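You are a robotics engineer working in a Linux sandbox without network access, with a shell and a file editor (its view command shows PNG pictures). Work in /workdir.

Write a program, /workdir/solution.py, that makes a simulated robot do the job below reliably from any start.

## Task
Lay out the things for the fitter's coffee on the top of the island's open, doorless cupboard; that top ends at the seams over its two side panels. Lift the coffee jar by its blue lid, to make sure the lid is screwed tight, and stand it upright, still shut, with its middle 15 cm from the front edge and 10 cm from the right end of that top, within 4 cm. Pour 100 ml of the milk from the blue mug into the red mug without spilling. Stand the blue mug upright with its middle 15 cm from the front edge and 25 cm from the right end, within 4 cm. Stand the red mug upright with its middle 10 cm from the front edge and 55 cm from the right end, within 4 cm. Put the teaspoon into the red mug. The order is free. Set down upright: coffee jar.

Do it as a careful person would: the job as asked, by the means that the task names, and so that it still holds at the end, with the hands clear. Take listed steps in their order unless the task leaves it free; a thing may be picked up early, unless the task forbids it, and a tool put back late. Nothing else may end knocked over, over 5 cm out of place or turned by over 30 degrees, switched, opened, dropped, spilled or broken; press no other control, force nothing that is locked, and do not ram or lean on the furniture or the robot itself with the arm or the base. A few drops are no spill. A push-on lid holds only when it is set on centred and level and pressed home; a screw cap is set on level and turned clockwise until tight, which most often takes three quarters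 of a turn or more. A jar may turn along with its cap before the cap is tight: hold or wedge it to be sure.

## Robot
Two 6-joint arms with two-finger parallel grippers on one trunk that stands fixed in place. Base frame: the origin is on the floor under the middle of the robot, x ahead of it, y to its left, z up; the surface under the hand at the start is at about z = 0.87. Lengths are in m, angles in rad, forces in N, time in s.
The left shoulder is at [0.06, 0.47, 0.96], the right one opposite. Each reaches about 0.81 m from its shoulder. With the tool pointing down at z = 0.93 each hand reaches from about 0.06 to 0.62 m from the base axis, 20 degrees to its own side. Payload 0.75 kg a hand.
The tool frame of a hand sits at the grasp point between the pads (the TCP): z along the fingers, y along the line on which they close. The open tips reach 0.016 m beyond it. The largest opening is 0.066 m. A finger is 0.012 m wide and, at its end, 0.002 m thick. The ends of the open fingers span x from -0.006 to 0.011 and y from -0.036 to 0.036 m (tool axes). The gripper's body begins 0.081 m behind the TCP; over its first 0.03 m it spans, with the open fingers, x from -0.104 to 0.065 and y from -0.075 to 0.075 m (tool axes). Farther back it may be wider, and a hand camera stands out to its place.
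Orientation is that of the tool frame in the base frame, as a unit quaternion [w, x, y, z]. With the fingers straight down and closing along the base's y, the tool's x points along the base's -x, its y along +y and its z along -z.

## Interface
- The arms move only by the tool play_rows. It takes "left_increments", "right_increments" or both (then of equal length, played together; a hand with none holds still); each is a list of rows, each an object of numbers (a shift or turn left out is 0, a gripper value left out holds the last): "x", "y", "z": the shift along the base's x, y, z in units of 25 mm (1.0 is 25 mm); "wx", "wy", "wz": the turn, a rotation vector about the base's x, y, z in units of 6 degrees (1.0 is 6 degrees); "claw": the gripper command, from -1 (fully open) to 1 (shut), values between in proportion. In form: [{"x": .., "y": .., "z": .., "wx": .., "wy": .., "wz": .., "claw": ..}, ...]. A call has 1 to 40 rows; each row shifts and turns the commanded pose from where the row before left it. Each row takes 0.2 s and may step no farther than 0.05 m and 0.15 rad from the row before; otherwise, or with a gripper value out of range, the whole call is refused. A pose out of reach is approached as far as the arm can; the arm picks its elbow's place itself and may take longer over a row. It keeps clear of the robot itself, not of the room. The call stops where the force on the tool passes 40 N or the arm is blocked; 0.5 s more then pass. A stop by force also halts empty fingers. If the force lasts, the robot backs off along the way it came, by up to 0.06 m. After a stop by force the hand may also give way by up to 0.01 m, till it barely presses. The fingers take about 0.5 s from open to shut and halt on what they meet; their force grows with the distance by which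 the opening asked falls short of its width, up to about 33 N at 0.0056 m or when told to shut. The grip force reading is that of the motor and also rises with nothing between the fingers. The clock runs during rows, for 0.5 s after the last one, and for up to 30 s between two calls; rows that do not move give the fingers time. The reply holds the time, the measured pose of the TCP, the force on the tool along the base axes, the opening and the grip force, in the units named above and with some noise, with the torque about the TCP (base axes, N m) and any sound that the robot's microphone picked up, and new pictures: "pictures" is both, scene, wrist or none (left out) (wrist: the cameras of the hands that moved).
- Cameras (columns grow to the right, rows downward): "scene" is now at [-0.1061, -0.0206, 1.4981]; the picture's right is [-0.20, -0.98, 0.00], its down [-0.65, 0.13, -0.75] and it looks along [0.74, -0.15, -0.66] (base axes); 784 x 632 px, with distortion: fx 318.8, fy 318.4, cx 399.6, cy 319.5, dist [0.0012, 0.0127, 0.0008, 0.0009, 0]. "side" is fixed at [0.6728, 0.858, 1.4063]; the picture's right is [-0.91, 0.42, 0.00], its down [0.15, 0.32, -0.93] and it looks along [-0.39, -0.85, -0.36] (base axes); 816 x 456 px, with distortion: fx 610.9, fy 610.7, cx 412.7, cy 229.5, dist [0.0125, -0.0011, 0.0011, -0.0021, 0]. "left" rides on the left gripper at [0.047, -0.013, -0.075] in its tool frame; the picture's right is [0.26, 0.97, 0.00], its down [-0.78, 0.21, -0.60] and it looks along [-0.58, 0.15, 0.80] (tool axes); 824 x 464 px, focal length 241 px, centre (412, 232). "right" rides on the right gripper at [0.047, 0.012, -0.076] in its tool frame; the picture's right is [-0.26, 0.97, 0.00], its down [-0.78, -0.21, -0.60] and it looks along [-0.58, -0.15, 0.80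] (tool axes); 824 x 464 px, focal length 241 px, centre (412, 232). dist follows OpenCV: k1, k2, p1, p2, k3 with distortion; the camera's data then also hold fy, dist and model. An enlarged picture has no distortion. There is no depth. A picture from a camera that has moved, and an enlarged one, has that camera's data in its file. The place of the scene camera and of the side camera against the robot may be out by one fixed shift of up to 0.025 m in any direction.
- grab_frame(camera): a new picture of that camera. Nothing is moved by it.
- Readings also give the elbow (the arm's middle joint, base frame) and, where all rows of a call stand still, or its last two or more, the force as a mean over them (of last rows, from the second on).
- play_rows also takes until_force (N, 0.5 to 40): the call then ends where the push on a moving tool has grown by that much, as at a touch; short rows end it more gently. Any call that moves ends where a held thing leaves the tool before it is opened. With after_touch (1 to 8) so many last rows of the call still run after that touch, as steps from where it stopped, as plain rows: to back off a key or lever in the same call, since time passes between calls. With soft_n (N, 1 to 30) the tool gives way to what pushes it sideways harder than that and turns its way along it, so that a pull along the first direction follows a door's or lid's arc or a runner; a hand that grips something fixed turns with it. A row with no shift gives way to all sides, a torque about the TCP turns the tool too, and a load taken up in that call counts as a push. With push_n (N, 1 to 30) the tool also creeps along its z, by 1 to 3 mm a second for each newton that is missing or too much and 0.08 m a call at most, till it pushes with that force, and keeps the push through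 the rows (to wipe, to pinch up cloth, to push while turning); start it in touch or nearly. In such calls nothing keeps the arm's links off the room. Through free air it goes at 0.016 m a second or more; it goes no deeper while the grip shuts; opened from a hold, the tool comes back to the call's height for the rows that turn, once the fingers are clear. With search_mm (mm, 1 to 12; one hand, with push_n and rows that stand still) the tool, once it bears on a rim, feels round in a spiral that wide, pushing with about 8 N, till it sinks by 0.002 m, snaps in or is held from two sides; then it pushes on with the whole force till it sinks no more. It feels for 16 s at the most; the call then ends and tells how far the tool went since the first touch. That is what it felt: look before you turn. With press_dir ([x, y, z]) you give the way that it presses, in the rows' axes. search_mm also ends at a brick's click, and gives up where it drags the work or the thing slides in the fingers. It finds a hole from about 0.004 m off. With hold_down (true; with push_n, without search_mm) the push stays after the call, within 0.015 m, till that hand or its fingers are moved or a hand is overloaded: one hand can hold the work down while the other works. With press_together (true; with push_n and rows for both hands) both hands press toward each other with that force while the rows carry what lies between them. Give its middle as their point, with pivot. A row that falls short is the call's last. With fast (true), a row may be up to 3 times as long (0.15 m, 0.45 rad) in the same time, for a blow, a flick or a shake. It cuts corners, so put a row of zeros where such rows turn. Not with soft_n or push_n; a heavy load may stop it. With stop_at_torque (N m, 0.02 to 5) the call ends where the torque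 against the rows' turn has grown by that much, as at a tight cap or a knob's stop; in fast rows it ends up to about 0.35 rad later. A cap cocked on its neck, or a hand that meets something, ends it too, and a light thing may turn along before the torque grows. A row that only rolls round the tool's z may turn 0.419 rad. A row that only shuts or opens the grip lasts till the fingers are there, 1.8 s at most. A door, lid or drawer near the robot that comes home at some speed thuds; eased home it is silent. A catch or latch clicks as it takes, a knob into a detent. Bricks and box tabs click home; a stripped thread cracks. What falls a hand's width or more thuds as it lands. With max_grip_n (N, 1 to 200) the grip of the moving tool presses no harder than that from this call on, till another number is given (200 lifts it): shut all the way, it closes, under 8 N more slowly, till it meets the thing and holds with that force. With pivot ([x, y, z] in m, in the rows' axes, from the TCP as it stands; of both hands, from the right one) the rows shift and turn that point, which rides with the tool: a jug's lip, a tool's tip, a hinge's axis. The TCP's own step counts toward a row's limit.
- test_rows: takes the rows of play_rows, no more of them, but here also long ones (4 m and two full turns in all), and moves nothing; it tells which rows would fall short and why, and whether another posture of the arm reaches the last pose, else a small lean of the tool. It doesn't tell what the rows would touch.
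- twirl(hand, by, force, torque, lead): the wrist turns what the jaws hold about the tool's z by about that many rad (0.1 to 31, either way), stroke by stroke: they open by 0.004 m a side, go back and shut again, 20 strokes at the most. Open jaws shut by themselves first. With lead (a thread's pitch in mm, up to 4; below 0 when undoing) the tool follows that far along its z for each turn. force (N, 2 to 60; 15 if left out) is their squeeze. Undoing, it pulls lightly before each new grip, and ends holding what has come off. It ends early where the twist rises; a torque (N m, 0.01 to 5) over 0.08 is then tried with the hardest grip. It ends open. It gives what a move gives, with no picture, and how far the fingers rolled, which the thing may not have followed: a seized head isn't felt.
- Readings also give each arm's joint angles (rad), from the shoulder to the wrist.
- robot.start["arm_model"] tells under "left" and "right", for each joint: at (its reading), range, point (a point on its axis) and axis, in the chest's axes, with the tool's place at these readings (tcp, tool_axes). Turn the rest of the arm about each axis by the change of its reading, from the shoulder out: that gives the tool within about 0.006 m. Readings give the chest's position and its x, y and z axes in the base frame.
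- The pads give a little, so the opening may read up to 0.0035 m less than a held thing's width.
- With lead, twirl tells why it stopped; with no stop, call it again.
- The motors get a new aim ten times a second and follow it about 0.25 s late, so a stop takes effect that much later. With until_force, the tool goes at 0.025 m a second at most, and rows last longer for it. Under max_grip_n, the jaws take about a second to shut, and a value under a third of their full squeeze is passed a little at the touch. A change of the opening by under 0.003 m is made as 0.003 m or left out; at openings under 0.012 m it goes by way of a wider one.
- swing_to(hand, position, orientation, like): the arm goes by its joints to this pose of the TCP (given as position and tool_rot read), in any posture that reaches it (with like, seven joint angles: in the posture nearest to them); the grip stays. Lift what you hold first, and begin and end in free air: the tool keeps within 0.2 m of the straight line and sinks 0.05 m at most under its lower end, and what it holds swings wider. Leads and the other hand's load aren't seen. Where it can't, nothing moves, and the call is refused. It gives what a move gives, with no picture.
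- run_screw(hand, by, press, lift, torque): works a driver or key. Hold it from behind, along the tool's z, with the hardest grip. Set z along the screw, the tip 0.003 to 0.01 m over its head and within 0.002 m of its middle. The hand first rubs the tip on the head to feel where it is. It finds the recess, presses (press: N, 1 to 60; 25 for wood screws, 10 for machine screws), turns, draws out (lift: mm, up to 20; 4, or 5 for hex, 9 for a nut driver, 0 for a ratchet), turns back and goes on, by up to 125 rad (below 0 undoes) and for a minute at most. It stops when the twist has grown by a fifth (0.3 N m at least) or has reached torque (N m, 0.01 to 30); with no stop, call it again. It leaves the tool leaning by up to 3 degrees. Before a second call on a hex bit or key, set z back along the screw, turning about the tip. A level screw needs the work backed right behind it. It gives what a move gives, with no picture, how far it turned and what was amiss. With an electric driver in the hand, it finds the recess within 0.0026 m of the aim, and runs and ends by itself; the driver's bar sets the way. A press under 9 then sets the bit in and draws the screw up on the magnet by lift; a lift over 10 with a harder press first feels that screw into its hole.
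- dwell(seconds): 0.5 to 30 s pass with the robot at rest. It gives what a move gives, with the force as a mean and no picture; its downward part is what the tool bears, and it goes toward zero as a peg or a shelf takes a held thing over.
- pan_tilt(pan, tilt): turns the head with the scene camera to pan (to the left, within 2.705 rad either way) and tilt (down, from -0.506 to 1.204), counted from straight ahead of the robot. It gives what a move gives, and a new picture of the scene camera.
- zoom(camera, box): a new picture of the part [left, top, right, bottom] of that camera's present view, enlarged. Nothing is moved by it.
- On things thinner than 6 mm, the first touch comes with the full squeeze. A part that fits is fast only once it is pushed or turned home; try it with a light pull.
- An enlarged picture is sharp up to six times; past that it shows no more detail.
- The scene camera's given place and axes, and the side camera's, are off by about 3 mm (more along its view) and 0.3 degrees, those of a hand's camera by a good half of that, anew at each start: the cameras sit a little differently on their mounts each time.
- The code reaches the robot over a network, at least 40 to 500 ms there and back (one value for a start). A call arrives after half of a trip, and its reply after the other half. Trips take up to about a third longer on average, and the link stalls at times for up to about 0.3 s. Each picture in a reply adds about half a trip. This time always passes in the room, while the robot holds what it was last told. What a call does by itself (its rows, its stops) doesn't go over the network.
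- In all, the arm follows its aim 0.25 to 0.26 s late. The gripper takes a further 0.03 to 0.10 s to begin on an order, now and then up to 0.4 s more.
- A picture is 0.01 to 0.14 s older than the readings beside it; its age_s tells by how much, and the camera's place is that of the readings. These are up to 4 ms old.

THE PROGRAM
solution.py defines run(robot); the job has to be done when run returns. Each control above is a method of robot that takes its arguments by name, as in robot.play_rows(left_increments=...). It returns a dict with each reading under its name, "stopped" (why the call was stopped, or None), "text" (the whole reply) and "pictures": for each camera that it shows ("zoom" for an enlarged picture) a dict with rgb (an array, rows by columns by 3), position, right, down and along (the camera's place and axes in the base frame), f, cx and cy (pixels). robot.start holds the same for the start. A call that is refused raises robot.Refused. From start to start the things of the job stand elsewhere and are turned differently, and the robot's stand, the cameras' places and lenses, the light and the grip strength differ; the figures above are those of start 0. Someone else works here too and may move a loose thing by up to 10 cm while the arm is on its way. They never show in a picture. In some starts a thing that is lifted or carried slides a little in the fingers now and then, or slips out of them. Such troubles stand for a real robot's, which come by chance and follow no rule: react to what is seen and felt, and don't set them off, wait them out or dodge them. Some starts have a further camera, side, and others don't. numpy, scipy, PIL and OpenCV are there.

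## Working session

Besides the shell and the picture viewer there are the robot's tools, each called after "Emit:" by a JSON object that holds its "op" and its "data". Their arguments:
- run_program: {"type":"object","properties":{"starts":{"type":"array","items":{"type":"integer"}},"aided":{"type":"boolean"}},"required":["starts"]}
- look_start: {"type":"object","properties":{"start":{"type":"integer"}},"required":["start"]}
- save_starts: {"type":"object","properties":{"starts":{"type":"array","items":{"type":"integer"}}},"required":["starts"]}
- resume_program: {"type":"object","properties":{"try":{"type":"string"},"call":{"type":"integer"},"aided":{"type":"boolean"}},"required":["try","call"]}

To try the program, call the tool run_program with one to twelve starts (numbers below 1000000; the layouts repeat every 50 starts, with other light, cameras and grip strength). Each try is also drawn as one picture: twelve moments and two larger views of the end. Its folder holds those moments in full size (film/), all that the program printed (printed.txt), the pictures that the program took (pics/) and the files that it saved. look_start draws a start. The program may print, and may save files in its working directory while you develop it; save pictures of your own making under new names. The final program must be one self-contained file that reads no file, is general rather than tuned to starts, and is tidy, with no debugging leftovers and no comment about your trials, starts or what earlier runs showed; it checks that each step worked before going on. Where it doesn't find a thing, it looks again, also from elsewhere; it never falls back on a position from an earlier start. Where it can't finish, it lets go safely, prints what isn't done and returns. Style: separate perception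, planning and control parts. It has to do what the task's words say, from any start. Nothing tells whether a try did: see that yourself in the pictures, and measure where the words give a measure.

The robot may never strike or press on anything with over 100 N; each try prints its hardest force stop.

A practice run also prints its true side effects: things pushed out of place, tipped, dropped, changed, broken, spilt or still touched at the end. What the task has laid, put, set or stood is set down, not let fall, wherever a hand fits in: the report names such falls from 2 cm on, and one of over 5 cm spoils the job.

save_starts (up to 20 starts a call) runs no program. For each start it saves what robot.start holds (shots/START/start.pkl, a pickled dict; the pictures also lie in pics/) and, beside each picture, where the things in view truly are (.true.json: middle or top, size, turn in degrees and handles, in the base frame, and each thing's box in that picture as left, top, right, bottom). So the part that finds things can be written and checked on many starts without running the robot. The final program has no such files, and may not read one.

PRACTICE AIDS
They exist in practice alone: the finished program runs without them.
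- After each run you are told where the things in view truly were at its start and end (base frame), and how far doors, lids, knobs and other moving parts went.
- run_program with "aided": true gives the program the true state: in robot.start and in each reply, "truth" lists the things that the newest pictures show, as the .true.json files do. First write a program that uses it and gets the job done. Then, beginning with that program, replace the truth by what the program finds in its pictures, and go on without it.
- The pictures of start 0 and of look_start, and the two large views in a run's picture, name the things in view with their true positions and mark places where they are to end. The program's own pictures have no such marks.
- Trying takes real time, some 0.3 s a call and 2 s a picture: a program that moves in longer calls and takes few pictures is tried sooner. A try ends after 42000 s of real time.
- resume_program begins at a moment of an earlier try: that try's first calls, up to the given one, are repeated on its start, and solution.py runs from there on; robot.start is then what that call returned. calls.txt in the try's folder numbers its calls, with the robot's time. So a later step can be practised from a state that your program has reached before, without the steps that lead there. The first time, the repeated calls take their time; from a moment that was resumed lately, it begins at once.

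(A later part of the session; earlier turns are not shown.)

```bash
cd /workdir && cat dev/src/c_plan.py
```

```text
# ======================================================================================
# Planning
# ======================================================================================

UPPER_ARM, FOREARM, HAND = np.array([0.06, 0, 0.3]), 0.3, 0.2
TOOL_AT_REST = np.array([[0, 0, 1], [0, 1, 0], [-1, 0, 0.0]])
DOWN = np.diag([-1.0, 1, -1])
FINGERTIP = np.array([0.0032, 0, 0.016])
# Joints: turn, shoulder, elbow, roll, pitch, twist. The least pitch keeps the wrist bent.
JOINT_LOW = np.array([-2.0, -1.7, 0.0, -2.6, 0.28, -2.98])
JOINT_HIGH = np.array([2.0, 1.2, 2.95, 2.6, 2.15, 2.98])
OPENING = {JAR: 0.066, BLUE: 0.033, RED: 0.033, SPOON: 0.033}
LIFT = 0.02


@dataclass(frozen=True)
class Margins:
    stretch: float  # the farthest that the wrist may be from the shoulder
    gap: float      # the least room round the hand and what it holds
    joint: float


ROOMY, TIGHT = Margins(0.580, 0.014, 0.08), Margins(0.594, 0.006, 0.0)


class Limb:
    """An arm's kinematics, and how its readings differ from what the scene camera sees."""

    def __init__(self, side):
        self.side = side
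        self.shoulder = np.array([0.06, 0.47 if side == "left" else -0.47, 0.96])
        self.rest = pose(self.shoulder * (1, 1.08, 1) + (0.21, 0, 0.20), DOWN)
        self.offset, self.slant, self.sighted = np.zeros(3), np.eye(3), False

    def as_read(self, true):
        return pose(place(true) + self.offset, self.slant @ axes_of(true))

    def as_true(self, read):
        return pose(place(read) - self.offset, self.slant.T @ axes_of(read))

    def learn(self, read, true):
        self.offset, self.slant, self.sighted = place(read) - place(true), axes_of(read) @ axes_of(true).T, True

    def distance(self, points):
        return norm((points + self.offset - self.shoulder)[..., :2])

    def forward(self, q):
        """The elbow's place and the tool's pose, as read."""
        q = np.moveaxis(q, -1, 0)
        upper = about(Z, q[0]) @ about(Y, q[1])
        fore = upper @ about(Y, q[2] - np.pi / 2)
        hand = fore @ about(X, q[3]) @ about(Y, q[4]) @ about(X, q[5])
        elbow = self.shoulder + upper @ UPPER_ARM
        return elbow, pose(elbow + FOREARM * fore[..., 0] + HAND * hand[..., 0], hand @ TOOL_AT_REST)

    def inverse(self, read):
        """The joint angles, and the wrist's distance from the shoulder."""
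        wrist = place(read) - HAND * read[..., :3, 2] - self.shoulder
        upper, crank, stretch = norm(UPPER_ARM), np.arctan2(UPPER_ARM[0], UPPER_ARM[2]), norm(wrist)
        bend = np.arccos(np.clip((stretch ** 2 - upper ** 2 - FOREARM ** 2) / (2 * upper * FOREARM), -1, 1))
        turn = np.arctan2(wrist[..., 1], wrist[..., 0])
        shoulder = (np.arctan2(norm(wrist[..., :2]), wrist[..., 2]) - crank
                    - np.arctan2(FOREARM * np.sin(bend), upper + FOREARM * np.cos(bend)))
        fore = about(Z, turn) @ about(Y, shoulder + bend + crank - np.pi / 2)
        m = np.swapaxes(fore, -1, -2) @ axes_of(read) @ TOOL_AT_REST.T
        return np.stack([turn, shoulder, bend + crank, np.arctan2(m[..., 1, 0], -m[..., 2, 0]),
                         np.arccos(np.clip(m[..., 0, 0], -1, 1)),
                         np.arctan2(m[..., 0, 1], m[..., 0, 2])], -1), stretch

    def joints(self, tools):
        return self.inverse(self.as_read(tools))[0]

    def strain(self, tools, margins):
        """0 for an easy pose, more near the arm's limits, infinite beyond them."""
        q, stretch = self.inverse(self.as_read(tools))
        room = np.minimum(q - JOINT_LOW, JOINT_HIGH - q).min(-1)
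        cost = np.maximum(stretch - 0.555, 0) / 0.03 + np.maximum(0.25 - room, 0) / 0.25
        return np.where((stretch <= margins.stretch) & (room >= margins.joint), cost, np.inf)

    def leaned_into_reach(self, tool):
        outward = place(tool) - self.shoulder
        leaned = turned(tool, about(unit(np.cross(outward, Z)), deg(np.arange(0, 46, 2.0))), place(tool))
        return leaned[np.argmin(10 * np.minimum(self.strain(leaned, ROOMY), 9) + 2.0 * np.arange(len(leaned)))]

    def joint_path(self, start, end):
        first, last = self.joints(start), self.joints(end)
        count = int(max(abs(last - first).max() / 0.1, norm(place(end) - place(start)) / 0.02)) + 1
        return self.as_true(self.forward(np.linspace(first, last, count + 1)[1:])[1])


# ---- Room ----------------------------------------------------------------------------
# Whatever moves is a set of balls (x, y, z, radius), whatever stands a set of posts.

def balls(points, radius):
    points = np.reshape(points, (-1, 3))
    return np.c_[points, np.full(len(points), radius)]


def finger_balls(opening):
    return np.array([[x, side * (opening / 2 + out), z, radius] for side in (-1, 1) for x, out, z, radius in (
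        (0.003, 0.001, 0.010, 0.006), (0, 0.008, -0.015, 0.016), (0, 0.012, -0.04, 0.021), (0, 0.012, -0.065, 0.024))])


def thing_balls(name):
    if name == SPOON:
        return np.array([[x, 0, 0.007, radius] for x, radius, _ in KINDS[SPOON].posts])
    around = deg(np.arange(0, 360, 22.5))
    rings = [circle(0.036, h, around) for h in (0.004, 0.05, 0.091)] + [circle(0.018, 0.004, around[::2])]
    return np.vstack([balls(rings[:3], 0.004), balls(rings[3], 0.004)] + [balls(HANDLE, 0.007)] * (name in MUGS))


HAND_BALLS = np.vstack([balls(grid((-0.092, -0.045, 0.005, 0.053), (-0.063, -0.02, 0.02, 0.063), -0.093), 0.012),
                        balls(grid((-0.084, 0.045), (-0.03, 0.03), -0.135), 0.02),
                        [[0.047, 0, -0.08, 0.026], [0, 0, -0.15, 0.055], [0, 0, -HAND, 0.055]]])


def placed_balls(poses, local):
    centres = carried(poses, local[:, :3])
    return np.concatenate([centres, np.broadcast_to(local[:, 3:], centres.shape[:-1] + (1,))], -1)


def gap_to_things(spheres, things):
    gap = np.full(spheres.shape[:-2], 1.0)
    for name, p in things.items():
        for x, radius, height in KINDS[name].posts:
            beside = norm(spheres[..., :2] - carried(p, x * X)[:2]) - radius
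            above = spheres[..., 2] - TABLE - height
            outside = np.hypot(np.maximum(beside, 0), np.maximum(above, 0))
            gap = np.minimum(gap, (outside + np.minimum(np.maximum(beside, above), 0) - spheres[..., 3]).min(-1))
    return gap


def gap_to_clutter(spheres, world):
    """The fitter's tools lie behind the top and on the worktop to its left."""
    x, y, z = np.moveaxis(world.on_top(spheres[..., :3]), -1, 0)
    behind = np.maximum(TOP_DEPTH + 0.035 - x, z - 0.06)
    to_the_left = np.maximum(np.maximum(0.2 - x, TOP_WIDTH + 0.09 - y), z - 0.09)
    return (np.minimum(behind, to_the_left) - spheres[..., 3]).min(-1)


@dataclass
class Hand:
    """A hand that holds the named thing, is about to take it or has just let go of it, or is free."""
    limb: Limb
    name: str = None
    grip: np.ndarray = None  # the tool's pose in the thing's frame
    holding: bool = False

    def thing_at(self, tools):
        return tools @ np.linalg.inv(self.grip)

    def parts(self, tools):
        """The balls of the arm and the hand's body, and those of the fingers and their load."""
        elbow = self.limb.forward(self.limb.joints(tools))[0] - self.limb.offset
        wrist = place(tools) - HAND * tools[..., :3, 2]
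        forearm = np.stack([wrist + share * (elbow - wrist) for share in (0.2, 0.4, 0.6, 0.8)], -2)
        forearm = np.concatenate([forearm, np.full(forearm.shape[:-1] + (1,), 0.045)], -1)
        opening = 0.01 if self.holding and self.name != JAR else OPENING.get(self.name, 0.066)
        front = [placed_balls(tools, finger_balls(opening))]
        if self.holding:
            front.append(placed_balls(self.thing_at(tools), thing_balls(self.name)))
        return np.concatenate([placed_balls(tools, HAND_BALLS), forearm], -2), np.concatenate(front, -2)

    def gap(self, tools, world):
        body, front = self.parts(tools)
        others = world.without(self.name).things
        return np.min([gap_to_things(body, others if self.holding else world.things),
                       gap_to_things(front, others), (body[..., 2] - body[..., 3] - TABLE).min(-1),
                       gap_to_clutter(body, world), gap_to_clutter(front, world)], 0)

    def can_follow(self, path, world, margins):
        """Whether the path is in reach and clear; it may keep the narrow gap that it starts with."""
        if not np.isfinite(self.limb.strain(path[1:], margins)).all():
            return False
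        if abs(np.diff(self.limb.joints(path), axis=0)).max() > 0.6:
            return False
        gaps = self.gap(path, world)
        return gaps.min() >= min(margins.gap, gaps[0] - 0.001)

    def sweeps(self, path):
        return np.concatenate(self.parts(path), -2).reshape(-1, 4)


def travel_paths(limb, start, end):
    """Ways between two poses: straight by the joints, then over ever greater heights."""
    for rise, drop in sorted(itertools.product((0, 0.05, 0.1, 0.14), repeat=2), key=sum):
        high_start, high_end = (limb.leaned_into_reach(shifted(p, by * Z)) if by else p
                                for p, by in ((start, rise), (end, drop)))
        yield np.concatenate([start[None], line(start, high_start), limb.joint_path(high_start, high_end),
                              line(high_end, end)])


def plan_travel(hand, start, end, world, margins):
    for path in travel_paths(hand.limb, start, end):
        if hand.holding:
            things = hand.thing_at(path)
            ends = things[[0, -1]]
            if hand.name in MUGS and tilt_of(things).max() > max(deg(30), tilt_of(ends).max() + deg(3)):
                continue
            lowest = carried(things, thing_balls(hand.name)[:, :3])[..., 2].min(1)
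            if lowest.min() < lowest[[0, -1]].min() - 0.005:
                continue
        if hand.can_follow(path, world, margins):
            return path
    return None


# ---- Grips ---------------------------------------------------------------------------

def tool_with_tips_at(point, closing, lean):
    """The tool closing along that level direction, leaned about it from straight down."""
    along = about(closing, lean) @ -Z
    axes = np.c_[np.cross(closing, along), closing, along]
    return pose(point - axes @ FINGERTIP, axes)


@functools.lru_cache(None)
def grips_of(name, for_pouring):
    """Tool poses in the thing's frame, and what each costs."""
    grips = []
    if name == JAR:
        for azimuth, lean in itertools.product(range(0, 360, 15), (9, 20, 32)):
            tips = (LID_FOOT + 0.006) * Z + 0.003 * np.sin(deg(lean)) * about(Z, deg(azimuth)) @ X
            grips.append((tool_with_tips_at(tips, about(Z, deg(azimuth)) @ Y, -deg(lean)), (lean / 25) ** 2))
    elif name == SPOON:
        for side, lean in itertools.product((1,), range(-45, 46, 15)):
            grips.append((tool_with_tips_at(np.array([-0.05, 0, 0.001]), side * Y, deg(lean)),
                          (lean / 30) ** 2 + (side < 0)))
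    else:
        # The fingers pinch the wall, well away from the handle; so is the lip across from them.
        azimuths = range(60, 121, 15) if for_pouring else range(60, 181, 15)
        leans = (0, -10, 10) if for_pouring else (0, -10, 10, -20, 20, -28, 28, -35, 35)
        for azimuth, sense, side, lean in itertools.product(azimuths, (1, -1), (1, -1), leans):
            outward = about(Z, deg(sense * azimuth)) @ X
            depth = 0.026 - 0.00022 * abs(lean)
            along = about(side * outward, deg(lean)) @ -Z
            tips = (MUG_RADIUS - MUG_WALL / 2 - 0.0004) * outward + MUG_HEIGHT * Z + depth * along * (0.7, 0.7, 1)
            grips.append((tool_with_tips_at(tips, side * outward, deg(lean)),
                          abs(lean) / 12 + 0.3 * (azimuth > 120) + 0.3 * (azimuth < 75)))
    return np.array([g for g, _ in grips]), np.array([c for _, c in grips])


def backed_off(name, tools, by=None):
    """Where the fingers are just clear of the thing."""
    if name == JAR:
        return shifted(tools, (by or 0.035) * Z)
    return shifted(tools, -(by or 0.04) * tools[..., :3, 2])


def hover_pose(hand, tool):
    """Where the hand's camera has a good view of the thing."""
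    return hand.limb.leaned_into_reach(backed_off(hand.name, tool, 0.09 if hand.name == SPOON else 0.07))


def stop_cost(hand, tools, world, margins):
    """What it costs to take or leave a thing with the tool at these poses."""
    stages = (tools, backed_off(hand.name, tools), shifted(tools, LIFT * Z))
    cost = np.max([hand.limb.strain(stage, margins) for stage in stages], 0)
    able = np.isfinite(cost)
    if able.any():
        gap = np.min([replace(hand, holding=False).gap(stage[able], world) for stage in stages[:2]], 0)
        cost[able] += np.where(gap < margins.gap, np.inf, np.maximum(0.035 - gap, 0) / 0.02)
    return cost


def picks(limb, name, world, for_pouring):
    """The ways to take a thing, cheapest first."""
    grips, costs = grips_of(name, for_pouring)
    costs = costs + stop_cost(Hand(limb, name), world.things[name] @ grips, world, ROOMY)
    return [(costs[i], Hand(limb, name, grips[i], True)) for i in np.argsort(costs) if np.isfinite(costs[i])]


def plan_approach(hand, world, margins):
    """From rest to the hovering pose, if the way on to the thing is clear too."""
    tool = world.things[hand.name] @ hand.grip
    hover = hover_pose(hand, tool)
    if not replace(hand, holding=False).can_follow(line(hover, backed_off(hand.name, tool), 0.01), world, TIGHT):
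        return None
    return plan_travel(Hand(hand.limb), hand.limb.as_true(hand.limb.rest), hover, world, margins)


# ---- Errands: what a hand is to do with the thing that it has taken ---------------------
# options(hand, start, world, margins) gives ways to end with their costs; path(...) the way to one.

@dataclass
class Put:
    """Set the thing down at one of these poses."""
    ends: np.ndarray
    costs: np.ndarray

    def suits(self, limb, world):
        return np.any(limb.distance(place(self.ends)) < 0.70)

    def options(self, hand, start, world, margins):
        near = hand.limb.distance(place(self.ends)) < 0.72
        ends, costs = self.ends[near], self.costs[near]
        costs = costs + hand.limb.strain(backed_off(hand.name, ends @ hand.grip), margins)
        costs += 0.25 * abs(hand.limb.joints(ends @ hand.grip)[:, 5] - hand.limb.joints(start)[5])
        best = np.argsort(costs)[:150]
        best = best[np.isfinite(costs[best])]
        if not len(best):
            return []
        return zip(costs[best] + stop_cost(hand, ends[best] @ hand.grip, world.without(hand.name), margins), ends[best])

    @staticmethod
    def path(hand, start, end, world, margins):
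        """Low over the top and round the other things, or down from a height."""
        thing, last = hand.thing_at(start), shifted(end, LIFT * Z)
        if place(thing)[2] > TABLE + 0.05:
            return plan_travel(hand, start, last @ hand.grip, world, margins)
        change = hand.limb.joints(last @ hand.grip) - hand.limb.joints(start)
        turn = change[0] - change[5] + wrap(heading(end) - heading(thing) - change[0] + change[5])
        vias = carried(world.top, grid(np.arange(0.02, 0.26, 0.045), np.arange(0.05, 0.64, 0.07), LIFT).reshape(-1, 3))
        detours = norm(vias - place(thing)) + norm(vias - place(last))
        routes = [(place(thing) + place(last)) / 2] + list(vias[np.argsort(detours)[:24]])
        for via, raised in itertools.product(routes, (0, 0.016)):
            corners = np.array([place(thing), via * (1, 1, 0) + place(last) * Z, place(last)]) + raised * Z
            reached = np.r_[0, np.cumsum(norm(np.diff(corners, axis=0)) + 1e-6)]
            share = np.linspace(0, 1, int(max(reached[-1] / 0.014, abs(turn) / 0.11)) + 3)
            points = np.transpose([np.interp(share * reached[-1], reached, c) for c in corners.T])
            things = np.concatenate([pose(points, about(Z, heading(thing) + share * turn)), last[None]])
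            path = np.concatenate([start[None], things @ hand.grip])
            if hand.can_follow(path, world, margins):
                return path
        return None

    @staticmethod
    def finish(hand, end, world):
        return (end @ hand.grip)[None]


def pour_poses(hand, red, direction, tilts):
    """Tool poses that tip the held mug that way, its lip just past the middle of the red one."""
    inset, toward = 0.046, about(Z, direction) @ X
    across = -unit(hand.grip[:3, 1] * np.sign(hand.grip[:3, 1] @ (place(hand.grip) * (1, 1, 0))) * (1, 1, 0))
    axes = about(np.cross(Z, toward), tilts) @ about(Z, direction - np.arctan2(across[1], across[0]))
    lips = (place(red) + (inset - MUG_RADIUS) * toward
            + np.multiply.outer(MUG_HEIGHT + 0.012 + inset / np.tan(tilts), Z))
    return pose(lips - axes @ (MUG_RADIUS * across + MUG_HEIGHT * Z), axes) @ hand.grip


@dataclass
class Pour:
    """Tip the held mug over the red one; an end is the direction of the tipping."""
    ready_tilt: float

    @staticmethod
    def suits(limb, world):
        return limb.side == "left"

    def options(self, hand, start, world, margins):
        for direction in deg(np.arange(20, 111, 10.0)):
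            tools = self.finish(hand, direction, world)
            if replace(hand, holding=True).can_follow(tools, world.without(RED), margins):
                cost = hand.limb.strain(tools, margins).max() + abs(direction - deg(70)) / deg(25)
                yield cost + 0.25 * abs(hand.limb.joints(tools[0])[5] - hand.limb.joints(start)[5]), direction

    def waiting_pose(self, hand, direction, world):
        return shifted(pour_poses(hand, world.things[RED], direction, self.ready_tilt), 0.015 * Z)

    def path(self, hand, start, direction, world, margins):
        return plan_travel(hand, start, self.waiting_pose(hand, direction, world), world, margins)

    def finish(self, hand, direction, world):
        return pour_poses(hand, world.things[RED], direction, np.linspace(self.ready_tilt, deg(82), 12))


def dip_pose(red, azimuth, slope, height):
    """The spoon, bowl down, with its tip that high over the mug's floor and its handle toward that azimuth."""
    axes = about(Z, azimuth + np.pi) @ about(Y, slope)
    aside = min(0.02, 0.05 / np.tan(slope)) * (1 if height < 0.05 else 0.4)
    tip = place(red) + (MUG_FLOOR + height) * Z - aside * about(Z, azimuth) @ X
    return pose(tip - axes @ (0.07, 0, 0.008), axes)


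@dataclass
class Dip:
    """Stand the held spoon in the red mug; an end is an azimuth of its handle and its slope."""

    @staticmethod
    def suits(limb, world):
        return limb.distance(place(world.things[RED])) < 0.78

    def options(self, hand, start, world, margins):
        red = world.things[RED]
        ends = list(itertools.product(deg(np.arange(0, 360, 15.0)), deg([60, 67, 74, 81])))
        tools = np.array([[dip_pose(red, *end, h) @ hand.grip for h in (0.115, 0.002)] for end in ends])
        costs = hand.limb.strain(tools, margins).max(1) + abs(np.array(ends)[:, 1] - deg(74)) / deg(15)
        costs += 0.25 * abs(hand.limb.joints(tools[:, 0]) - hand.limb.joints(start))[:, 3:].sum(1)
        gaps = replace(hand, holding=False).gap(tools[:, 1], world.without(SPOON))
        return zip(np.where(gaps > margins.gap - 0.004, costs + np.maximum(0.03 - gaps, 0) / 0.02, np.inf), ends)

    @staticmethod
    def path(hand, start, end, world, margins):
        return plan_travel(hand, start, dip_pose(world.things[RED], *end, 0.115) @ hand.grip, world, margins)

    @staticmethod
    def finish(hand, end, world):
        return line(*(dip_pose(world.things[RED], *end, h) @ hand.grip for h in (0.115, 0.002)), step=0.008)


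@dataclass
class Plan:
    hand: Hand
    errand: object
    end: object
    carry: np.ndarray
    approach: np.ndarray = None


def plan_errand(starts, errand, world, margins):
    """The cheapest clear way to do the errand; starts are costs, hands and the tool's poses."""
    options = [(cost + more, hand, start, end) for cost, hand, start in starts
               for more, end in errand.options(hand, start, world, margins) if np.isfinite(more)]
    failures = {}
    for _, hand, start, end in sorted(options, key=lambda option: option[0]):
        if failures.get(id(hand), 0) >= (4 if len(starts) > 1 else 40) or sum(failures.values()) >= 40:
            continue
        path = errand.path(hand, start, end, world, margins)
        if path is not None:
            return Plan(hand, errand, end, path)
        failures[id(hand)] = failures.get(id(hand), 0) + 1
    return None


def plan_take(limbs, name, errand, world):
    """Take a thing and do the errand with it."""
    starts = [(cost, hand, shifted(world.things[name], LIFT * Z) @ hand.grip)
              for limb in limbs if errand.suits(limb, world)
              for cost, hand in picks(limb, name, world, isinstance(errand, Pour))[:30]]
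    for _ in range(4):
        plan = plan_errand(starts, errand, world, ROOMY)
        if plan is None:
            break
        plan.approach = plan_approach(plan.hand, world, ROOMY)
        if plan.approach is not None:
            return plan
        starts = [start for start in starts if start[1] is not plan.hand]
    return None


def room_needed(plan, world):
    """The balls that a plan sweeps."""
    hand = plan.hand
    grasp = world.things[hand.name] @ hand.grip
    swept = np.vstack([replace(hand, holding=False).sweeps(np.array([plan.approach[-1], grasp])),
                       hand.sweeps(plan.carry), hand.sweeps(plan.errand.finish(hand, plan.end, world))])
    return swept[swept[:, 2] - swept[:, 3] < TABLE + LID_TOP]


# ---- Where to put things ---------------------------------------------------------------

def put_among(name, ends, costs, world, keep_clear=None):
    """A Put with those ends at which the thing stands on the top, clear of the others."""
    spheres = placed_balls(ends, thing_balls(name))
    gap = np.minimum(gap_to_things(spheres, world.without(name).things), gap_to_clutter(spheres, world))
    for x, radius, height in KINDS[name].posts:
        feet = carried(ends, [x * X])[:, 0]
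        if keep_clear is not None:
            low = keep_clear[keep_clear[:, 2] - keep_clear[:, 3] < TABLE + height + ROOMY.gap]
            low = np.unique(np.round(low[:, [0, 1, 3]] / 0.005), axis=0) * 0.005
            for size in np.unique(low[:, 2]):
                distance = spatial.cKDTree(low[low[:, 2] == size, :2]).query(feet[:, :2])[0]
                gap = np.minimum(gap, distance - size - radius - 0.006)
        if name == SPOON or x == 0:
            edge = np.minimum(world.on_top(feet), (TOP_DEPTH, TOP_WIDTH, 1) - world.on_top(feet))[:, :2].min(1)
            gap = np.minimum(gap, edge - radius + 0.004)
    free = gap > ROOMY.gap + 0.002
    return Put(ends[free], (costs + np.maximum(0.035 - gap, 0) / 0.02)[free])


def put_at_goal(name, world):
    around = deg(np.arange(0, 360, 45.0))
    offsets = np.vstack([np.zeros(3), circle(0.006, 0, around), circle(0.012, 0, around)])
    yaws = deg(np.arange(0, 360, 15.0))
    ends = pose((world.goal(name) + offsets)[:, None], about(Z, yaws)) @ pose(-middle_of(name))
    # The red mug's handle is least in the way when it points left and a little to the front.
    costs = norm(offsets)[:, None] / 0.005 + (name == RED) * 0.5 * (1 - np.cos(yaws - deg(120)))
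    return put_among(name, ends.reshape(-1, 4, 4), costs.ravel(), world)


def put_anywhere(name, world, near, taker, within=np.inf, keep_clear=None):
    """Any free spot: one close by, clear of the goals and in easy reach of the limb that takes it next."""
    spots = carried(world.top, grid(np.arange(0.055, 0.23, 0.017), np.arange(0.05, 0.61, 0.02)).reshape(-1, 3))
    spots = spots[taker.distance(spots) < within]
    costs = norm((spots - near)[:, :2]) / 0.15 + np.maximum(taker.distance(spots) - 0.51, 0) / 0.025
    for other in GOALS:
        costs += 1.5 * (other != name) * (norm(spots - world.goal(other)) < 0.10)
    ends = pose(spots[:, None], about(Z, deg(np.arange(0, 360, 20.0))))
    # The spoon is easiest to take and to hang with its bowl away from the shoulder.
    outward = (ends[..., :2, 0] * unit((spots - taker.shoulder)[:, None, :2])).sum(-1)
    costs = costs[:, None] + (name == SPOON) * 2 * (1 - outward)
    return put_among(name, ends.reshape(-1, 4, 4), costs.ravel(), world, keep_clear)


def plan_step(limbs, name, errand_in, world, fixed=()):
    """The errand if it can be done now, else the first of a few moves after which it can."""
    def direct(w):
        return plan_take(limbs, name, errand_in(w), w)

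    def hand_over(w, taker):
        return plan_take(limbs, name, put_anywhere(name, w, place(w.things[name]), taker, within=0.62), w)

    def helpful_moves(w):
        others = sorted(w.without(name, *fixed).things, key=lambda n: n in GOALS and w.miss(n) < 0.03)
        takers = sorted(limbs, key=lambda limb: limb.distance(w.goal(name if name in GOALS and not fixed else RED)))
        moves = [direct] + [lambda v, taker=taker: hand_over(v, taker) for taker in takers[:1 + (name == SPOON)]]
        for count in range(len(others) + 1):
            for move, blockers in itertools.product(moves, itertools.combinations(others, count)):
                wanted = (blockers or move is not direct) and move(w.without(*blockers))
                if wanted:
                    yield plan_making_room(limbs, blockers, room_needed(wanted, w), w) if blockers else wanted

    plan, tried, queue = direct(world), 0, [(None, world)]
    while plan is None and queue and tried < 30:
        first, before = queue.pop(0)
        for move in itertools.islice(filter(None, helpful_moves(before)), 3):
            after = World(before.top, {**before.things, move.hand.name: move.end})
            if direct(after):
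                return first or move
            queue.append((first or move, after))
            tried += 1
    return plan


def plan_making_room(limbs, blockers, room, world):
    for name in blockers:
        if gap_to_things(room, {name: world.things[name]}) < ROOMY.gap + 0.002:
            at = place(world.things[name])
            nearest = min(limbs, key=lambda limb: limb.distance(at))
            plan = plan_take(limbs, name, put_anywhere(name, world, at, nearest, keep_clear=room), world)
            if plan:
                return plan
    return None
```

```bash
cd /workdir && cat dev/src/d_arm.py dev/src/e_job.py
```

```text
# ======================================================================================
# Control
# ======================================================================================

SHIFT_UNIT, TURN_UNIT = 0.025, deg(6)
JOINT_STIFFNESS = np.array([43, 265, 227, 78, 37, 10.4])


def hide_balls(view, spheres):
    for sphere in spheres:
        if (sphere[:3] - place(view.camera)) @ view.camera[:3, 2] > 0.05:
            centre = tuple(int(v) for v in view.project(sphere[:3]))
            cv2.circle(view.hidden, centre, int((sphere[3] + 0.008) * view.scale(sphere[:3])), 1, -1)


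class Arm:
    """Moves one arm, allowing for its soft joints and their friction, and works its camera."""

    def __init__(self, robot, side):
        self.robot, self.side, self.limb = robot, side, Limb(side)
        self.hand = Hand(self.limb)
        self.note(robot.start)
        self.command = self.q - np.mean(self.slack(self.q), 0)
        view = View(robot.start["pictures"][side])
        self.given_mount = np.linalg.inv(self.read) @ view.camera
        self.mount = find_mount(view, self.given_mount)

    def note(self, reply):
        w, x, y, z = reply[self.side + "_tool_rot"]
        self.read = pose(reply[self.side + "_position"], Rotation.from_quat([x, y, z, w]).as_matrix())
        self.q = self.limb.inverse(self.read)[0]
        self.width = reply[self.side + "_grip_width"]

    @property
    def tool(self):
        return self.limb.as_true(self.read)

    def slack(self, q):
        """The least and the most by which each joint comes to rest beyond its command."""
        tools = self.limb.forward(np.vstack([q, q + 1e-4 * np.eye(6)]))[1]
        weight = 9.8 * KINDS[self.hand.name].mass if self.hand.holding else 0
        sag = weight * (tools[0, 2, 3] - tools[1:, 2, 3]) / 1e-4 / JOINT_STIFFNESS
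        reach = norm((place(tools[0]) - HAND * tools[0, :3, 2] - self.limb.shoulder)[:2])
        return (np.array([-3, -1, -3, -3, -3, -3]) * 1e-3 + np.minimum(1.6 * sag, 0.3 * sag),
                np.array([3, 80 * reach, 16, 3, 3, 3]) * 1e-3 + np.maximum(1.6 * sag, 0.3 * sag))

    def play(self, rows):
        for first in range(0, len(rows), 40):
            reply = self.robot.play_rows(**{self.side + "_increments": rows[first:first + 40]})
            self.note(reply)
            if reply["stopped"]:
                self.command = self.q - np.mean(self.slack(self.q), 0)
                raise Trouble(f"the {self.side} arm stopped: {reply['stopped']}")

    def send(self, commands, opening=None):
        """Play joint commands, the first of which is the present one."""
        corners, rows = self.limb.forward(np.array(commands))[1], []
        for start, end in zip(corners, corners[1:]):
            stages = np.concatenate([start[None], line(start, end, 0.048, 0.145)])
            steps = np.c_[np.diff(place(stages), axis=0) / SHIFT_UNIT, turn_between(stages[:-1], stages[1:]) / TURN_UNIT]
            rows += [dict(zip(("x", "y", "z", "wx", "wy", "wz"), map(float, step))) for step in steps]
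        if opening is not None:
            rows[0]["claw"] = 1 - opening / 0.033
        self.command = commands[-1]
        self.play(rows)

    def follow(self, path, opening=None):
        """Each joint's command leads by its slack on the side toward which it moves."""
        low, high = self.slack(self.q)
        beyond = np.clip(self.q - self.command, low, high)
        commands, share, passed = [self.q - beyond], (beyond - low) / (high - low), self.q
        for q in self.limb.joints(path):
            moves = abs(q - passed) > 0.001
            share, passed = np.where(moves, q < passed, share), np.where(moves, q, passed)
            low, high = self.slack(q)
            commands.append(q - low - share * (high - low))
        self.send(commands, opening)

    def move(self, target, step=0.01, within=None, opening=None):
        self.follow(line(self.tool, target, step, 0.08), opening)
        for _ in range(4 if within else 0):
            if norm(place(self.tool) - place(target)) > within:
                self.follow(target[None])

    def touch_down(self, expected):
        """Lower the tool till it stays behind its command; it should do so within the expected way."""
        start, way = self.limb.forward(self.command)[1], 0.0
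        height = place(self.read)[2]
        for stage in (expected + 0.007, 0.006, 0.006, 0.006):
            lowered = line(shifted(start, -way * Z), shifted(start, -(way + stage) * Z), 0.003)
            self.send([self.command, *self.limb.inverse(lowered)[0]])
            way += stage
            if way - (height - place(self.read)[2]) > 0.005:
                return
        raise Trouble("nothing was felt under the hand")

    def relax(self):
        """Take the push off the tool, so that it doesn't jump when the fingers move."""
        self.send([self.command, self.q - np.mean(self.slack(self.q), 0)])

    def set_fingers(self, opening):
        self.play([{"claw": 1 - opening / 0.033}, {}, {}])

    def look(self, points):
        """An enlarged picture from the hand's camera of these points."""
        whole = View(self.robot.start["pictures"][self.side])
        whole.camera = self.tool @ self.mount
        view = View(self.robot.zoom(camera=self.side, box=whole.box(points))["pictures"]["zoom"])
        self.read = view.camera @ np.linalg.inv(self.given_mount)
        view.camera = self.tool @ self.mount
        finger = np.vstack([FINGER, FINGER[4:] + 0.7 * (FINGER[4:] - FINGER[:4])]) + (self.width / 2 - 0.0331) * Y
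        for side in (1, -1):
            margin = 0.001 * view.scale(place(self.tool))
            view.hidden = np.maximum(view.hidden, view.silhouette(carried(self.tool, finger * (1, side, 1)), margin))
        return view

    def correct(self, seen, known):
        """What the hand found at the first pose truly is at the second."""
        self.limb.learn(self.read, known @ np.linalg.inv(seen) @ self.tool)


class Head:
    """Works the scene camera."""

    def __init__(self, robot):
        self.robot, self.too_high, self.whole = robot, 0.0, None

    def aim(self, pan, tilt):
        self.whole = self.view_of(self.robot.pan_tilt(pan=pan, tilt=tilt)["pictures"]["scene"])

    def look(self, points):
        return self.view_of(self.robot.zoom(camera="scene", box=self.whole.box(points))["pictures"]["zoom"])

    def view_of(self, picture):
        view = View(picture)
        view.camera = shifted(view.camera, -self.too_high * Z)
        return view


# ======================================================================================
# The job
# ======================================================================================

HEAD_POSES = [(-0.1, 0.88), (-0.35, 0.8), (0.15, 0.95)]
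GOOD_FIT = {JAR: 0.55, BLUE: 0.42, RED: 0.38, SPOON: 0.25}
GRIP_WIDTHS = {JAR: (0.059, 0.0655), BLUE: (0.0015, 0.012), RED: (0.0015, 0.012), SPOON: (0.001, 0.012)}
PLACE_TOLERANCE, MILK_TOLERANCE = 0.024, 12.0
TILT_ALLOWANCE = deg(1.0)  # milk stands a little higher than the lip before it runs


def around(name, p, margin):
    """Points that span a thing and some room round it."""
    return np.vstack([carried(p, circle(radius + margin, h)[::12] + x * X)
                      for x, radius, height in KINDS[name].posts for h in (-0.3 * margin, height + 0.3 * margin)])


def headed(name, p):
    """A frame in the middle of a thing's upper face that leaves out the turn about its axis."""
    return pose(carried(p, head_of(name)), swing(Z, p[:3, 2]))


class Job:
    def __init__(self, robot):
        self.robot, self.head = robot, Head(robot)
        self.arms = {side: Arm(robot, side) for side in ("left", "right")}
        self.limbs = [arm.limb for arm in self.arms.values()]
        self.world, self.handles = None, {}
        self.jar_lifted = self.spoon_in = False
        self.in_blue, self.in_red = None, 0.0

    # ---- Looking ---------------------------------------------------------------------

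    def scene(self, points, with_arms=True):
        view = self.head.look(points)
        for arm in self.arms.values():
            if with_arms:
                hide_balls(view, replace(arm.hand, holding=False).sweeps(arm.tool[None]))
        return view

    def overview(self):
        return self.scene(carried(self.world.top, np.vstack(
            [grid((-0.05, TOP_DEPTH + 0.02), (-0.04, TOP_WIDTH + 0.04), z).reshape(-1, 3) for z in (0, 0.12)])))

    def find_the_top(self):
        """Find the top, and the scene camera's true height from the things that stand on it."""
        feet = grid(np.arange(0.15, 0.68, 0.007), np.arange(-0.55, 0.42, 0.007), TABLE).reshape(-1, 3)
        for pan, tilt in HEAD_POSES:
            self.head.aim(pan, tilt)
            view = self.scene(grid((0.17, 0.66), (-0.58, 0.42), TABLE))
            fits = [(find_round(view, KINDS[n], feet, 0.002, 0.03), n) for n in (JAR, BLUE, RED)]
            errors = [place(p)[2] - TABLE for (p, fit), n in fits if fit > GOOD_FIT[n]]
            error = np.median(errors) if errors else 0.0
            self.head.too_high += error
            view.camera = shifted(view.camera, -error * Z)
            top = find_top(view)
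            if top is not None:
                self.world = World(top)
                return
        raise Trouble("the cupboard's top was not found")

    def spot(self, view, name, world, exact=True):
        """Where this picture shows the thing standing or lying on the top, or None."""
        if name == SPOON:
            p, fit = find_spoon(view, world)
            if view.shows(view.project(carried(p, SPOON_LINES * (1, 0, 1)))).mean() < 0.9:
                return None
        else:
            feet = carried(world.top, grid(np.arange(0, TOP_DEPTH + 0.02, 0.006),
                                           np.arange(-0.05, TOP_WIDTH + 0.06, 0.006)).reshape(-1, 3))
            p, fit = find_round(view, KINDS[name], feet, *((0.002, 0.001) if exact else (0.05, 0.02)))
        if fit < GOOD_FIT[name]:
            return None
        p = pose(place(p) * (1, 1, 0) + TABLE * Z, about(Z, heading(p)))
        if name in MUGS:
            votes, old = handle_votes(view, name, p), world.things.get(name)
            if old is not None and norm(place(old) - place(p)) < 0.02:
                votes += 2 * np.cos(deg(np.arange(0, 360, 5.0)) - heading(old))
            self.handles[name], p = votes, with_handle(p, votes)
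        return p

    def loose_things(self):
        held = [arm.hand.name for arm in self.arms.values() if arm.hand.holding]
        return [n for n in (JAR, BLUE, RED, SPOON) if n not in held and not (n == SPOON and self.spoon_in)]

    def other_views(self):
        """Views for what the usual one doesn't show: with the head turned, then from the hands."""
        for pan, tilt in HEAD_POSES[1:] + HEAD_POSES[:1]:
            self.head.aim(pan, tilt)
            yield self.overview(), True
        for arm, across in ((self.arms["left"], 0.50), (self.arms["right"], 0.18)):
            middle = carried(self.world.top, (TOP_DEPTH / 2, across, 0))
            outward = middle - arm.limb.shoulder
            above = pose(middle + 0.27 * Z, about(Z, np.arctan2(outward[1], outward[0])) @ DOWN)
            self.travel(arm, arm.limb.leaned_into_reach(above))
            view = arm.look(middle + grid((-0.15, 0.15), (-0.22, 0.22)))
            self.rest(arm)
            yield view, False

    def survey(self):
        """With the arms at rest, find everything anew."""
        missing, views = self.loose_things(), self.other_views()
        view, exact = self.overview(), True
        while True:
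            for name in list(missing):
                p = self.spot(view, name, self.world, exact)
                if p is not None:
                    self.world.things[name] = p
                    missing.remove(name)
            if not missing:
                return
            view, exact = next(views, (None, None))
            if view is None:
                self.world = self.world.without(*missing)
                return

    def glance(self):
        """While an arm is at work, note what can be seen, and tell whether anything has been moved."""
        view, moved = self.overview(), False
        for name in self.loose_things():
            p, old = self.spot(view, name, self.world), self.world.things.get(name)
            if p is not None and old is not None and norm(place(p) - place(old)) > 0.012:
                self.world.things[name], moved = p, True
        return moved

    def sight(self, arm, name, within):
        """Find a thing with the hand's camera, and learn from it where the hand truly is."""
        known = self.world.things[name]
        view = arm.look(around(name, known, within + 0.005))
        if name == SPOON:
            seen, fit = find_spoon(view, self.world, known, within)
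        else:
            steps = np.linspace(-within, within, 13)
            feet = place(known) + np.vstack([grid(steps, steps, z).reshape(-1, 3) for z in (-0.008, 0, 0.008)])
            seen, fit = fit_round(view, KINDS[name], known, 0.03, 0.01) if within < 0.02 else (None, 0)
            if fit < 0.6:
                seen, fit = max((seen, fit), find_round(view, KINDS[name], feet, 0.06, 0.02), key=lambda f: f[1])
        if fit < GOOD_FIT[name] or tilt_of(seen) > deg(12):
            raise Trouble(f"the {name} is not where it was seen")
        if name == SPOON:
            self.world.things[name] = pose(place(known), axes_of(seen))
        elif name in MUGS:
            votes = self.handles[name] + handle_votes(view, name, seen)
            self.world.things[name] = with_handle(known, votes)
        arm.correct(headed(name, seen), headed(name, known))
        for limb in self.limbs:
            if not limb.sighted:
                limb.offset = arm.limb.offset
        return view, seen

    def check_hold(self, arm):
        """Make sure that the thing is still in the fingers, and see how it sits there now."""
        name = arm.hand.name
        if not GRIP_WIDTHS[name][0] < arm.width < GRIP_WIDTHS[name][1]:
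            raise Trouble(f"the {name} is not in the fingers")
        if name != SPOON:
            expected = arm.hand.thing_at(arm.tool)
            view = arm.look(around(name, expected, 0.01))
            seen, fit = fit_round(view, KINDS[name], arm.hand.thing_at(arm.tool), 0.1, 0.02)
            if fit < GOOD_FIT[name]:
                raise Trouble(f"the {name} doesn't sit in the fingers as it should")
            arm.hand = replace(arm.hand, grip=np.linalg.inv(seen) @ arm.tool)

    def locate_load(self, arm, view=None):
        """See with the scene camera where the held thing truly is; tell whether it could be seen."""
        name, expected = arm.hand.name, arm.hand.thing_at(arm.tool)
        if name == SPOON:
            return False
        view = view or self.scene(around(name, expected, 0.04), with_arms=False)
        seen, fit = fit_round(view, KINDS[name], expected, 0.06, 0.01)
        if fit < GOOD_FIT[name] + 0.05 or norm(place(seen) - place(expected)) > 0.03:
            return False
        arm.correct(expected, seen)
        return True

    # ---- Handling --------------------------------------------------------------------

    def travel(self, arm, target, opening=None):
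        path = self.world and plan_travel(arm.hand, arm.tool, target, self.world, TIGHT)
        if path is None:
            path = list(travel_paths(arm.limb, arm.tool, target))[0 if place(arm.tool)[2] > TABLE + 0.22 else 3]
        arm.follow(path[1:], opening)

    def rest(self, arm):
        arm.hand = Hand(arm.limb)
        self.travel(arm, arm.limb.as_true(arm.limb.rest), 0.066)

    def reach_for(self, arm, plan):
        """Hover over the thing and make sure that the plan still holds."""
        name = plan.hand.name
        arm.follow(plan.approach[1:])
        if self.glance():
            raise Trouble("something was moved")
        view, seen = self.sight(arm, name, 0.035)
        if not np.isfinite(stop_cost(plan.hand, (self.world.things[name] @ plan.hand.grip)[None], self.world, TIGHT))[0]:
            raise Trouble(f"the {name} has to be taken in another way")
        return view, seen

    def grasp(self, arm, hand):
        name = hand.name

        def tool():
            return self.world.things[name] @ hand.grip

        # The lid is nearly as wide as the jaws open: they go down short of its middle and slide on.
        short = 0.015 * unit(tool()[:3, 0] * (1, 1, 0)) * (name == JAR)
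        arm.hand = replace(hand, holding=False)
        arm.move(shifted(backed_off(name, tool()), short), within=0.002, opening=OPENING[name])
        self.sight(arm, name, 0.012)
        if name == JAR:
            arm.move(shifted(tool(), short), 0.006, within=0.0012)
            self.sight(arm, name, 0.012)
            arm.move(shifted(tool(), short), 0.006, within=0.001)
            arm.move(tool(), 0.002)
        elif name == SPOON:
            arm.move(shifted(tool(), 0.012 * Z), 0.006, within=0.002)
            arm.touch_down(0.012)
            arm.relax()
        else:
            arm.move(tool(), 0.007, within=0.002)
        arm.set_fingers(0)
        arm.hand = hand
        if not GRIP_WIDTHS[name][0] < arm.width < GRIP_WIDTHS[name][1]:
            raise Trouble(f"the fingers missed the {name}")
        self.world = self.world.without(name)
        arm.move(shifted(arm.tool, LIFT * Z), 0.005)
        self.check_hold(arm)

    def carry(self, arm, errand):
        """Take the held thing to where the errand is done, and give the end that was chosen."""
        plan = plan_errand([(0, arm.hand, arm.tool)], errand, self.world, TIGHT)
        if plan is None:
            raise Trouble(f"there is no clear way for the {arm.hand.name}")
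        arm.follow(plan.carry[1:])
        self.check_hold(arm)
        return plan.end

    def set_down(self, arm, end):
        name = arm.hand.name
        self.locate_load(arm)
        end = pose(place(end), about(Z, heading(arm.hand.thing_at(arm.tool))))
        arm.move(shifted(end, 0.009 * Z) @ arm.hand.grip, 0.006)
        arm.touch_down(place(arm.hand.thing_at(arm.tool))[2] - TABLE)
        self.world.things[name] = end
        self.let_go(arm)

    def let_go(self, arm):
        name = arm.hand.name
        arm.hand = replace(arm.hand, holding=False)
        arm.relax()
        arm.set_fingers(OPENING[name])
        arm.move(backed_off(name, arm.tool, 0.045), 0.007)
        self.rest(arm)

    def lift_jar(self, arm):
        """Raise the jar well clear of the top, hanging by its lid."""
        low = arm.tool
        arm.move(shifted(low, 0.05 * Z))
        self.check_hold(arm)
        self.jar_lifted = True
        arm.move(low)

    # ---- Milk and spoon --------------------------------------------------------------

    def milk_in(self, name, view=None, seen=None):
        """The milk in a standing mug by a close look, or None where its line isn't plain."""
        if view is None:
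            view = self.scene(around(name, self.world.things[name], 0.02))
            seen, _ = fit_round(view, KINDS[name], self.world.things[name], 0.003, 0.003)
        level, plainness = milk_level(view, seen)
        return mug_holds(level) if plainness > 0.3 else None

    def pour(self, arm, errand, direction):
        def tools(tilts):
            return pour_poses(arm.hand, self.world.things[RED], direction, tilts)

        for _ in range(4):
            both = [around(n, p, 0.03) for n, p in ((RED, self.world.things[RED]), (BLUE, arm.hand.thing_at(arm.tool)))]
            view = self.scene(np.vstack(both), with_arms=False)
            red, fit = fit_round(view, KINDS[RED], self.world.things[RED], 0.003, 0.002)
            if fit < GOOD_FIT[RED] or norm(place(red) - place(self.world.things[RED])) > 0.012:
                raise Trouble("the red mug is not where it was seen")
            self.world.things[RED] = pose(place(red), axes_of(self.world.things[RED]))
            if not self.locate_load(arm, view):
                raise Trouble("the blue mug can't be seen over the red one")
            target = tools(errand.ready_tilt)
            if norm(place(target) - place(arm.tool)) < 0.004 and norm(turn_between(arm.tool, target)) < deg(2):
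                break
            arm.move(target, 0.006, within=0.002)
        else:
            raise Trouble("the blue mug didn't come to rest over the red one")
        amount = min(MILK - self.in_red, self.in_blue - 3)
        last = min(brim_tilt(self.in_blue - amount) + TILT_ALLOWANCE, deg(88))
        count = int((last - errand.ready_tilt) / deg(2)) + 1
        self.in_blue, self.in_red = self.in_blue - amount, self.in_red + amount
        arm.follow(tools(np.r_[np.linspace(errand.ready_tilt, last, count + 1)[1:], [last] * 6]))
        self.at_full_tilt(arm, last)
        arm.follow(tools(np.r_[np.arange(last - deg(5), deg(35), -deg(5)), [deg(35)] * 4]))

    def at_full_tilt(self, arm, last):
        pass

    def put_blue_down(self, arm):
        """After pouring: where the right arm can take it, and out of the spoon's way."""
        dip = SPOON in self.world.things and plan_take(self.limbs, SPOON, Dip(), self.world)
        errand = put_anywhere(BLUE, self.world, place(arm.tool), self.arms["right"].limb,
                              keep_clear=room_needed(dip, self.world) if dip else None)
        self.set_down(arm, self.carry(arm, errand))

    def dip(self, arm, end):
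        if self.glance():
            raise Trouble("something was moved")
        arm.move(dip_pose(self.world.things[RED], *end, 0.115) @ arm.hand.grip, within=0.003)
        self.above_mug(arm)
        arm.follow(Dip.finish(arm.hand, end, self.world))
        self.spoon_in = True
        self.let_go(arm)

    def above_mug(self, arm):
        pass

    # ---- The order of work -------------------------------------------------------------

    def carry_out(self, plan):
        arm, name, errand = self.arms[plan.hand.limb.side], plan.hand.name, plan.errand
        view, seen = self.reach_for(arm, plan)
        self.grasp(arm, plan.hand)
        end = self.carry(arm, errand)
        if isinstance(errand, Pour):
            self.pour(arm, errand, end)
            self.put_blue_down(arm)
        elif isinstance(errand, Dip):
            self.dip(arm, end)
        else:
            if name == JAR and not self.jar_lifted and norm(place(end) - self.world.goal(JAR)) < PLACE_TOLERANCE:
                self.lift_jar(arm)
            self.set_down(arm, end)

    def recover(self, arm):
        """After trouble: set down what is still held, and bring the arm to rest."""
        name = arm.hand.name
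        if arm.hand.holding and name not in self.world.things and arm.width > GRIP_WIDTHS[name][0]:
            self.glance()
            errand = put_anywhere(name, self.world, place(arm.hand.thing_at(arm.tool)), arm.limb)
            plan = plan_errand([(0, arm.hand, arm.tool)], errand, self.world, TIGHT)
            if plan:
                arm.follow(plan.carry[1:])
            self.set_down(arm, plan.end if plan else pose(place(arm.hand.thing_at(arm.tool)) * (1, 1, 0) + TABLE * Z))
        elif name:
            self.let_go(arm)
        else:
            self.rest(arm)

    def pouring(self, world):
        return Pour(max(brim_tilt(self.in_blue) - deg(14), deg(30)))

    def steps(self):
        """Each step's words, whether it is done, the thing that it takes, its errand and what has to stay."""
        def stands(name):
            return name in self.world.things and self.world.miss(name) < PLACE_TOLERANCE

        def to_goal(name):
            return functools.partial(put_at_goal, name)

        return [("lifting the jar and standing it in its place", lambda: self.jar_lifted and stands(JAR), JAR, to_goal(JAR), ()),
                ("standing the red mug in its place", lambda: stands(RED), RED, to_goal(RED), ()),
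                ("pouring the milk", lambda: self.in_red > MILK - MILK_TOLERANCE, BLUE, self.pouring, (RED,)),
                ("putting the spoon into the red mug", lambda: self.spoon_in, SPOON, lambda world: Dip(), (RED,)),
                ("standing the blue mug in its place", lambda: stands(BLUE), BLUE, to_goal(BLUE), ())]

    def work(self):
        for arm in self.arms.values():
            self.rest(arm)
        self.find_the_top()
        self.survey()
        self.in_blue = self.milk_in(BLUE)
        for _, (words, done, name, errand_in, fixed) in itertools.product(range(3), self.steps()):
            for _ in range(7):
                if done() or any(n not in self.world.things for n in (name, *fixed)):
                    break
                plan = plan_step(self.limbs, name, errand_in, self.world, fixed)
                if plan is None:
                    break
                try:
                    self.carry_out(plan)
                except Trouble as trouble:
                    print(f"While {words}: {trouble}.")
                    self.recover(self.arms[plan.hand.limb.side])
                self.survey()


def run(robot):
    job = Job(robot)
    try:
        job.work()
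    except Trouble as trouble:
        print(f"Giving up: {trouble}.")
    undone = [words for words, done, *_ in job.steps() if job.world is None or not done()]
    print("Not done: " + "; ".join(undone) + "." if undone else "The coffee things are laid out.")
```

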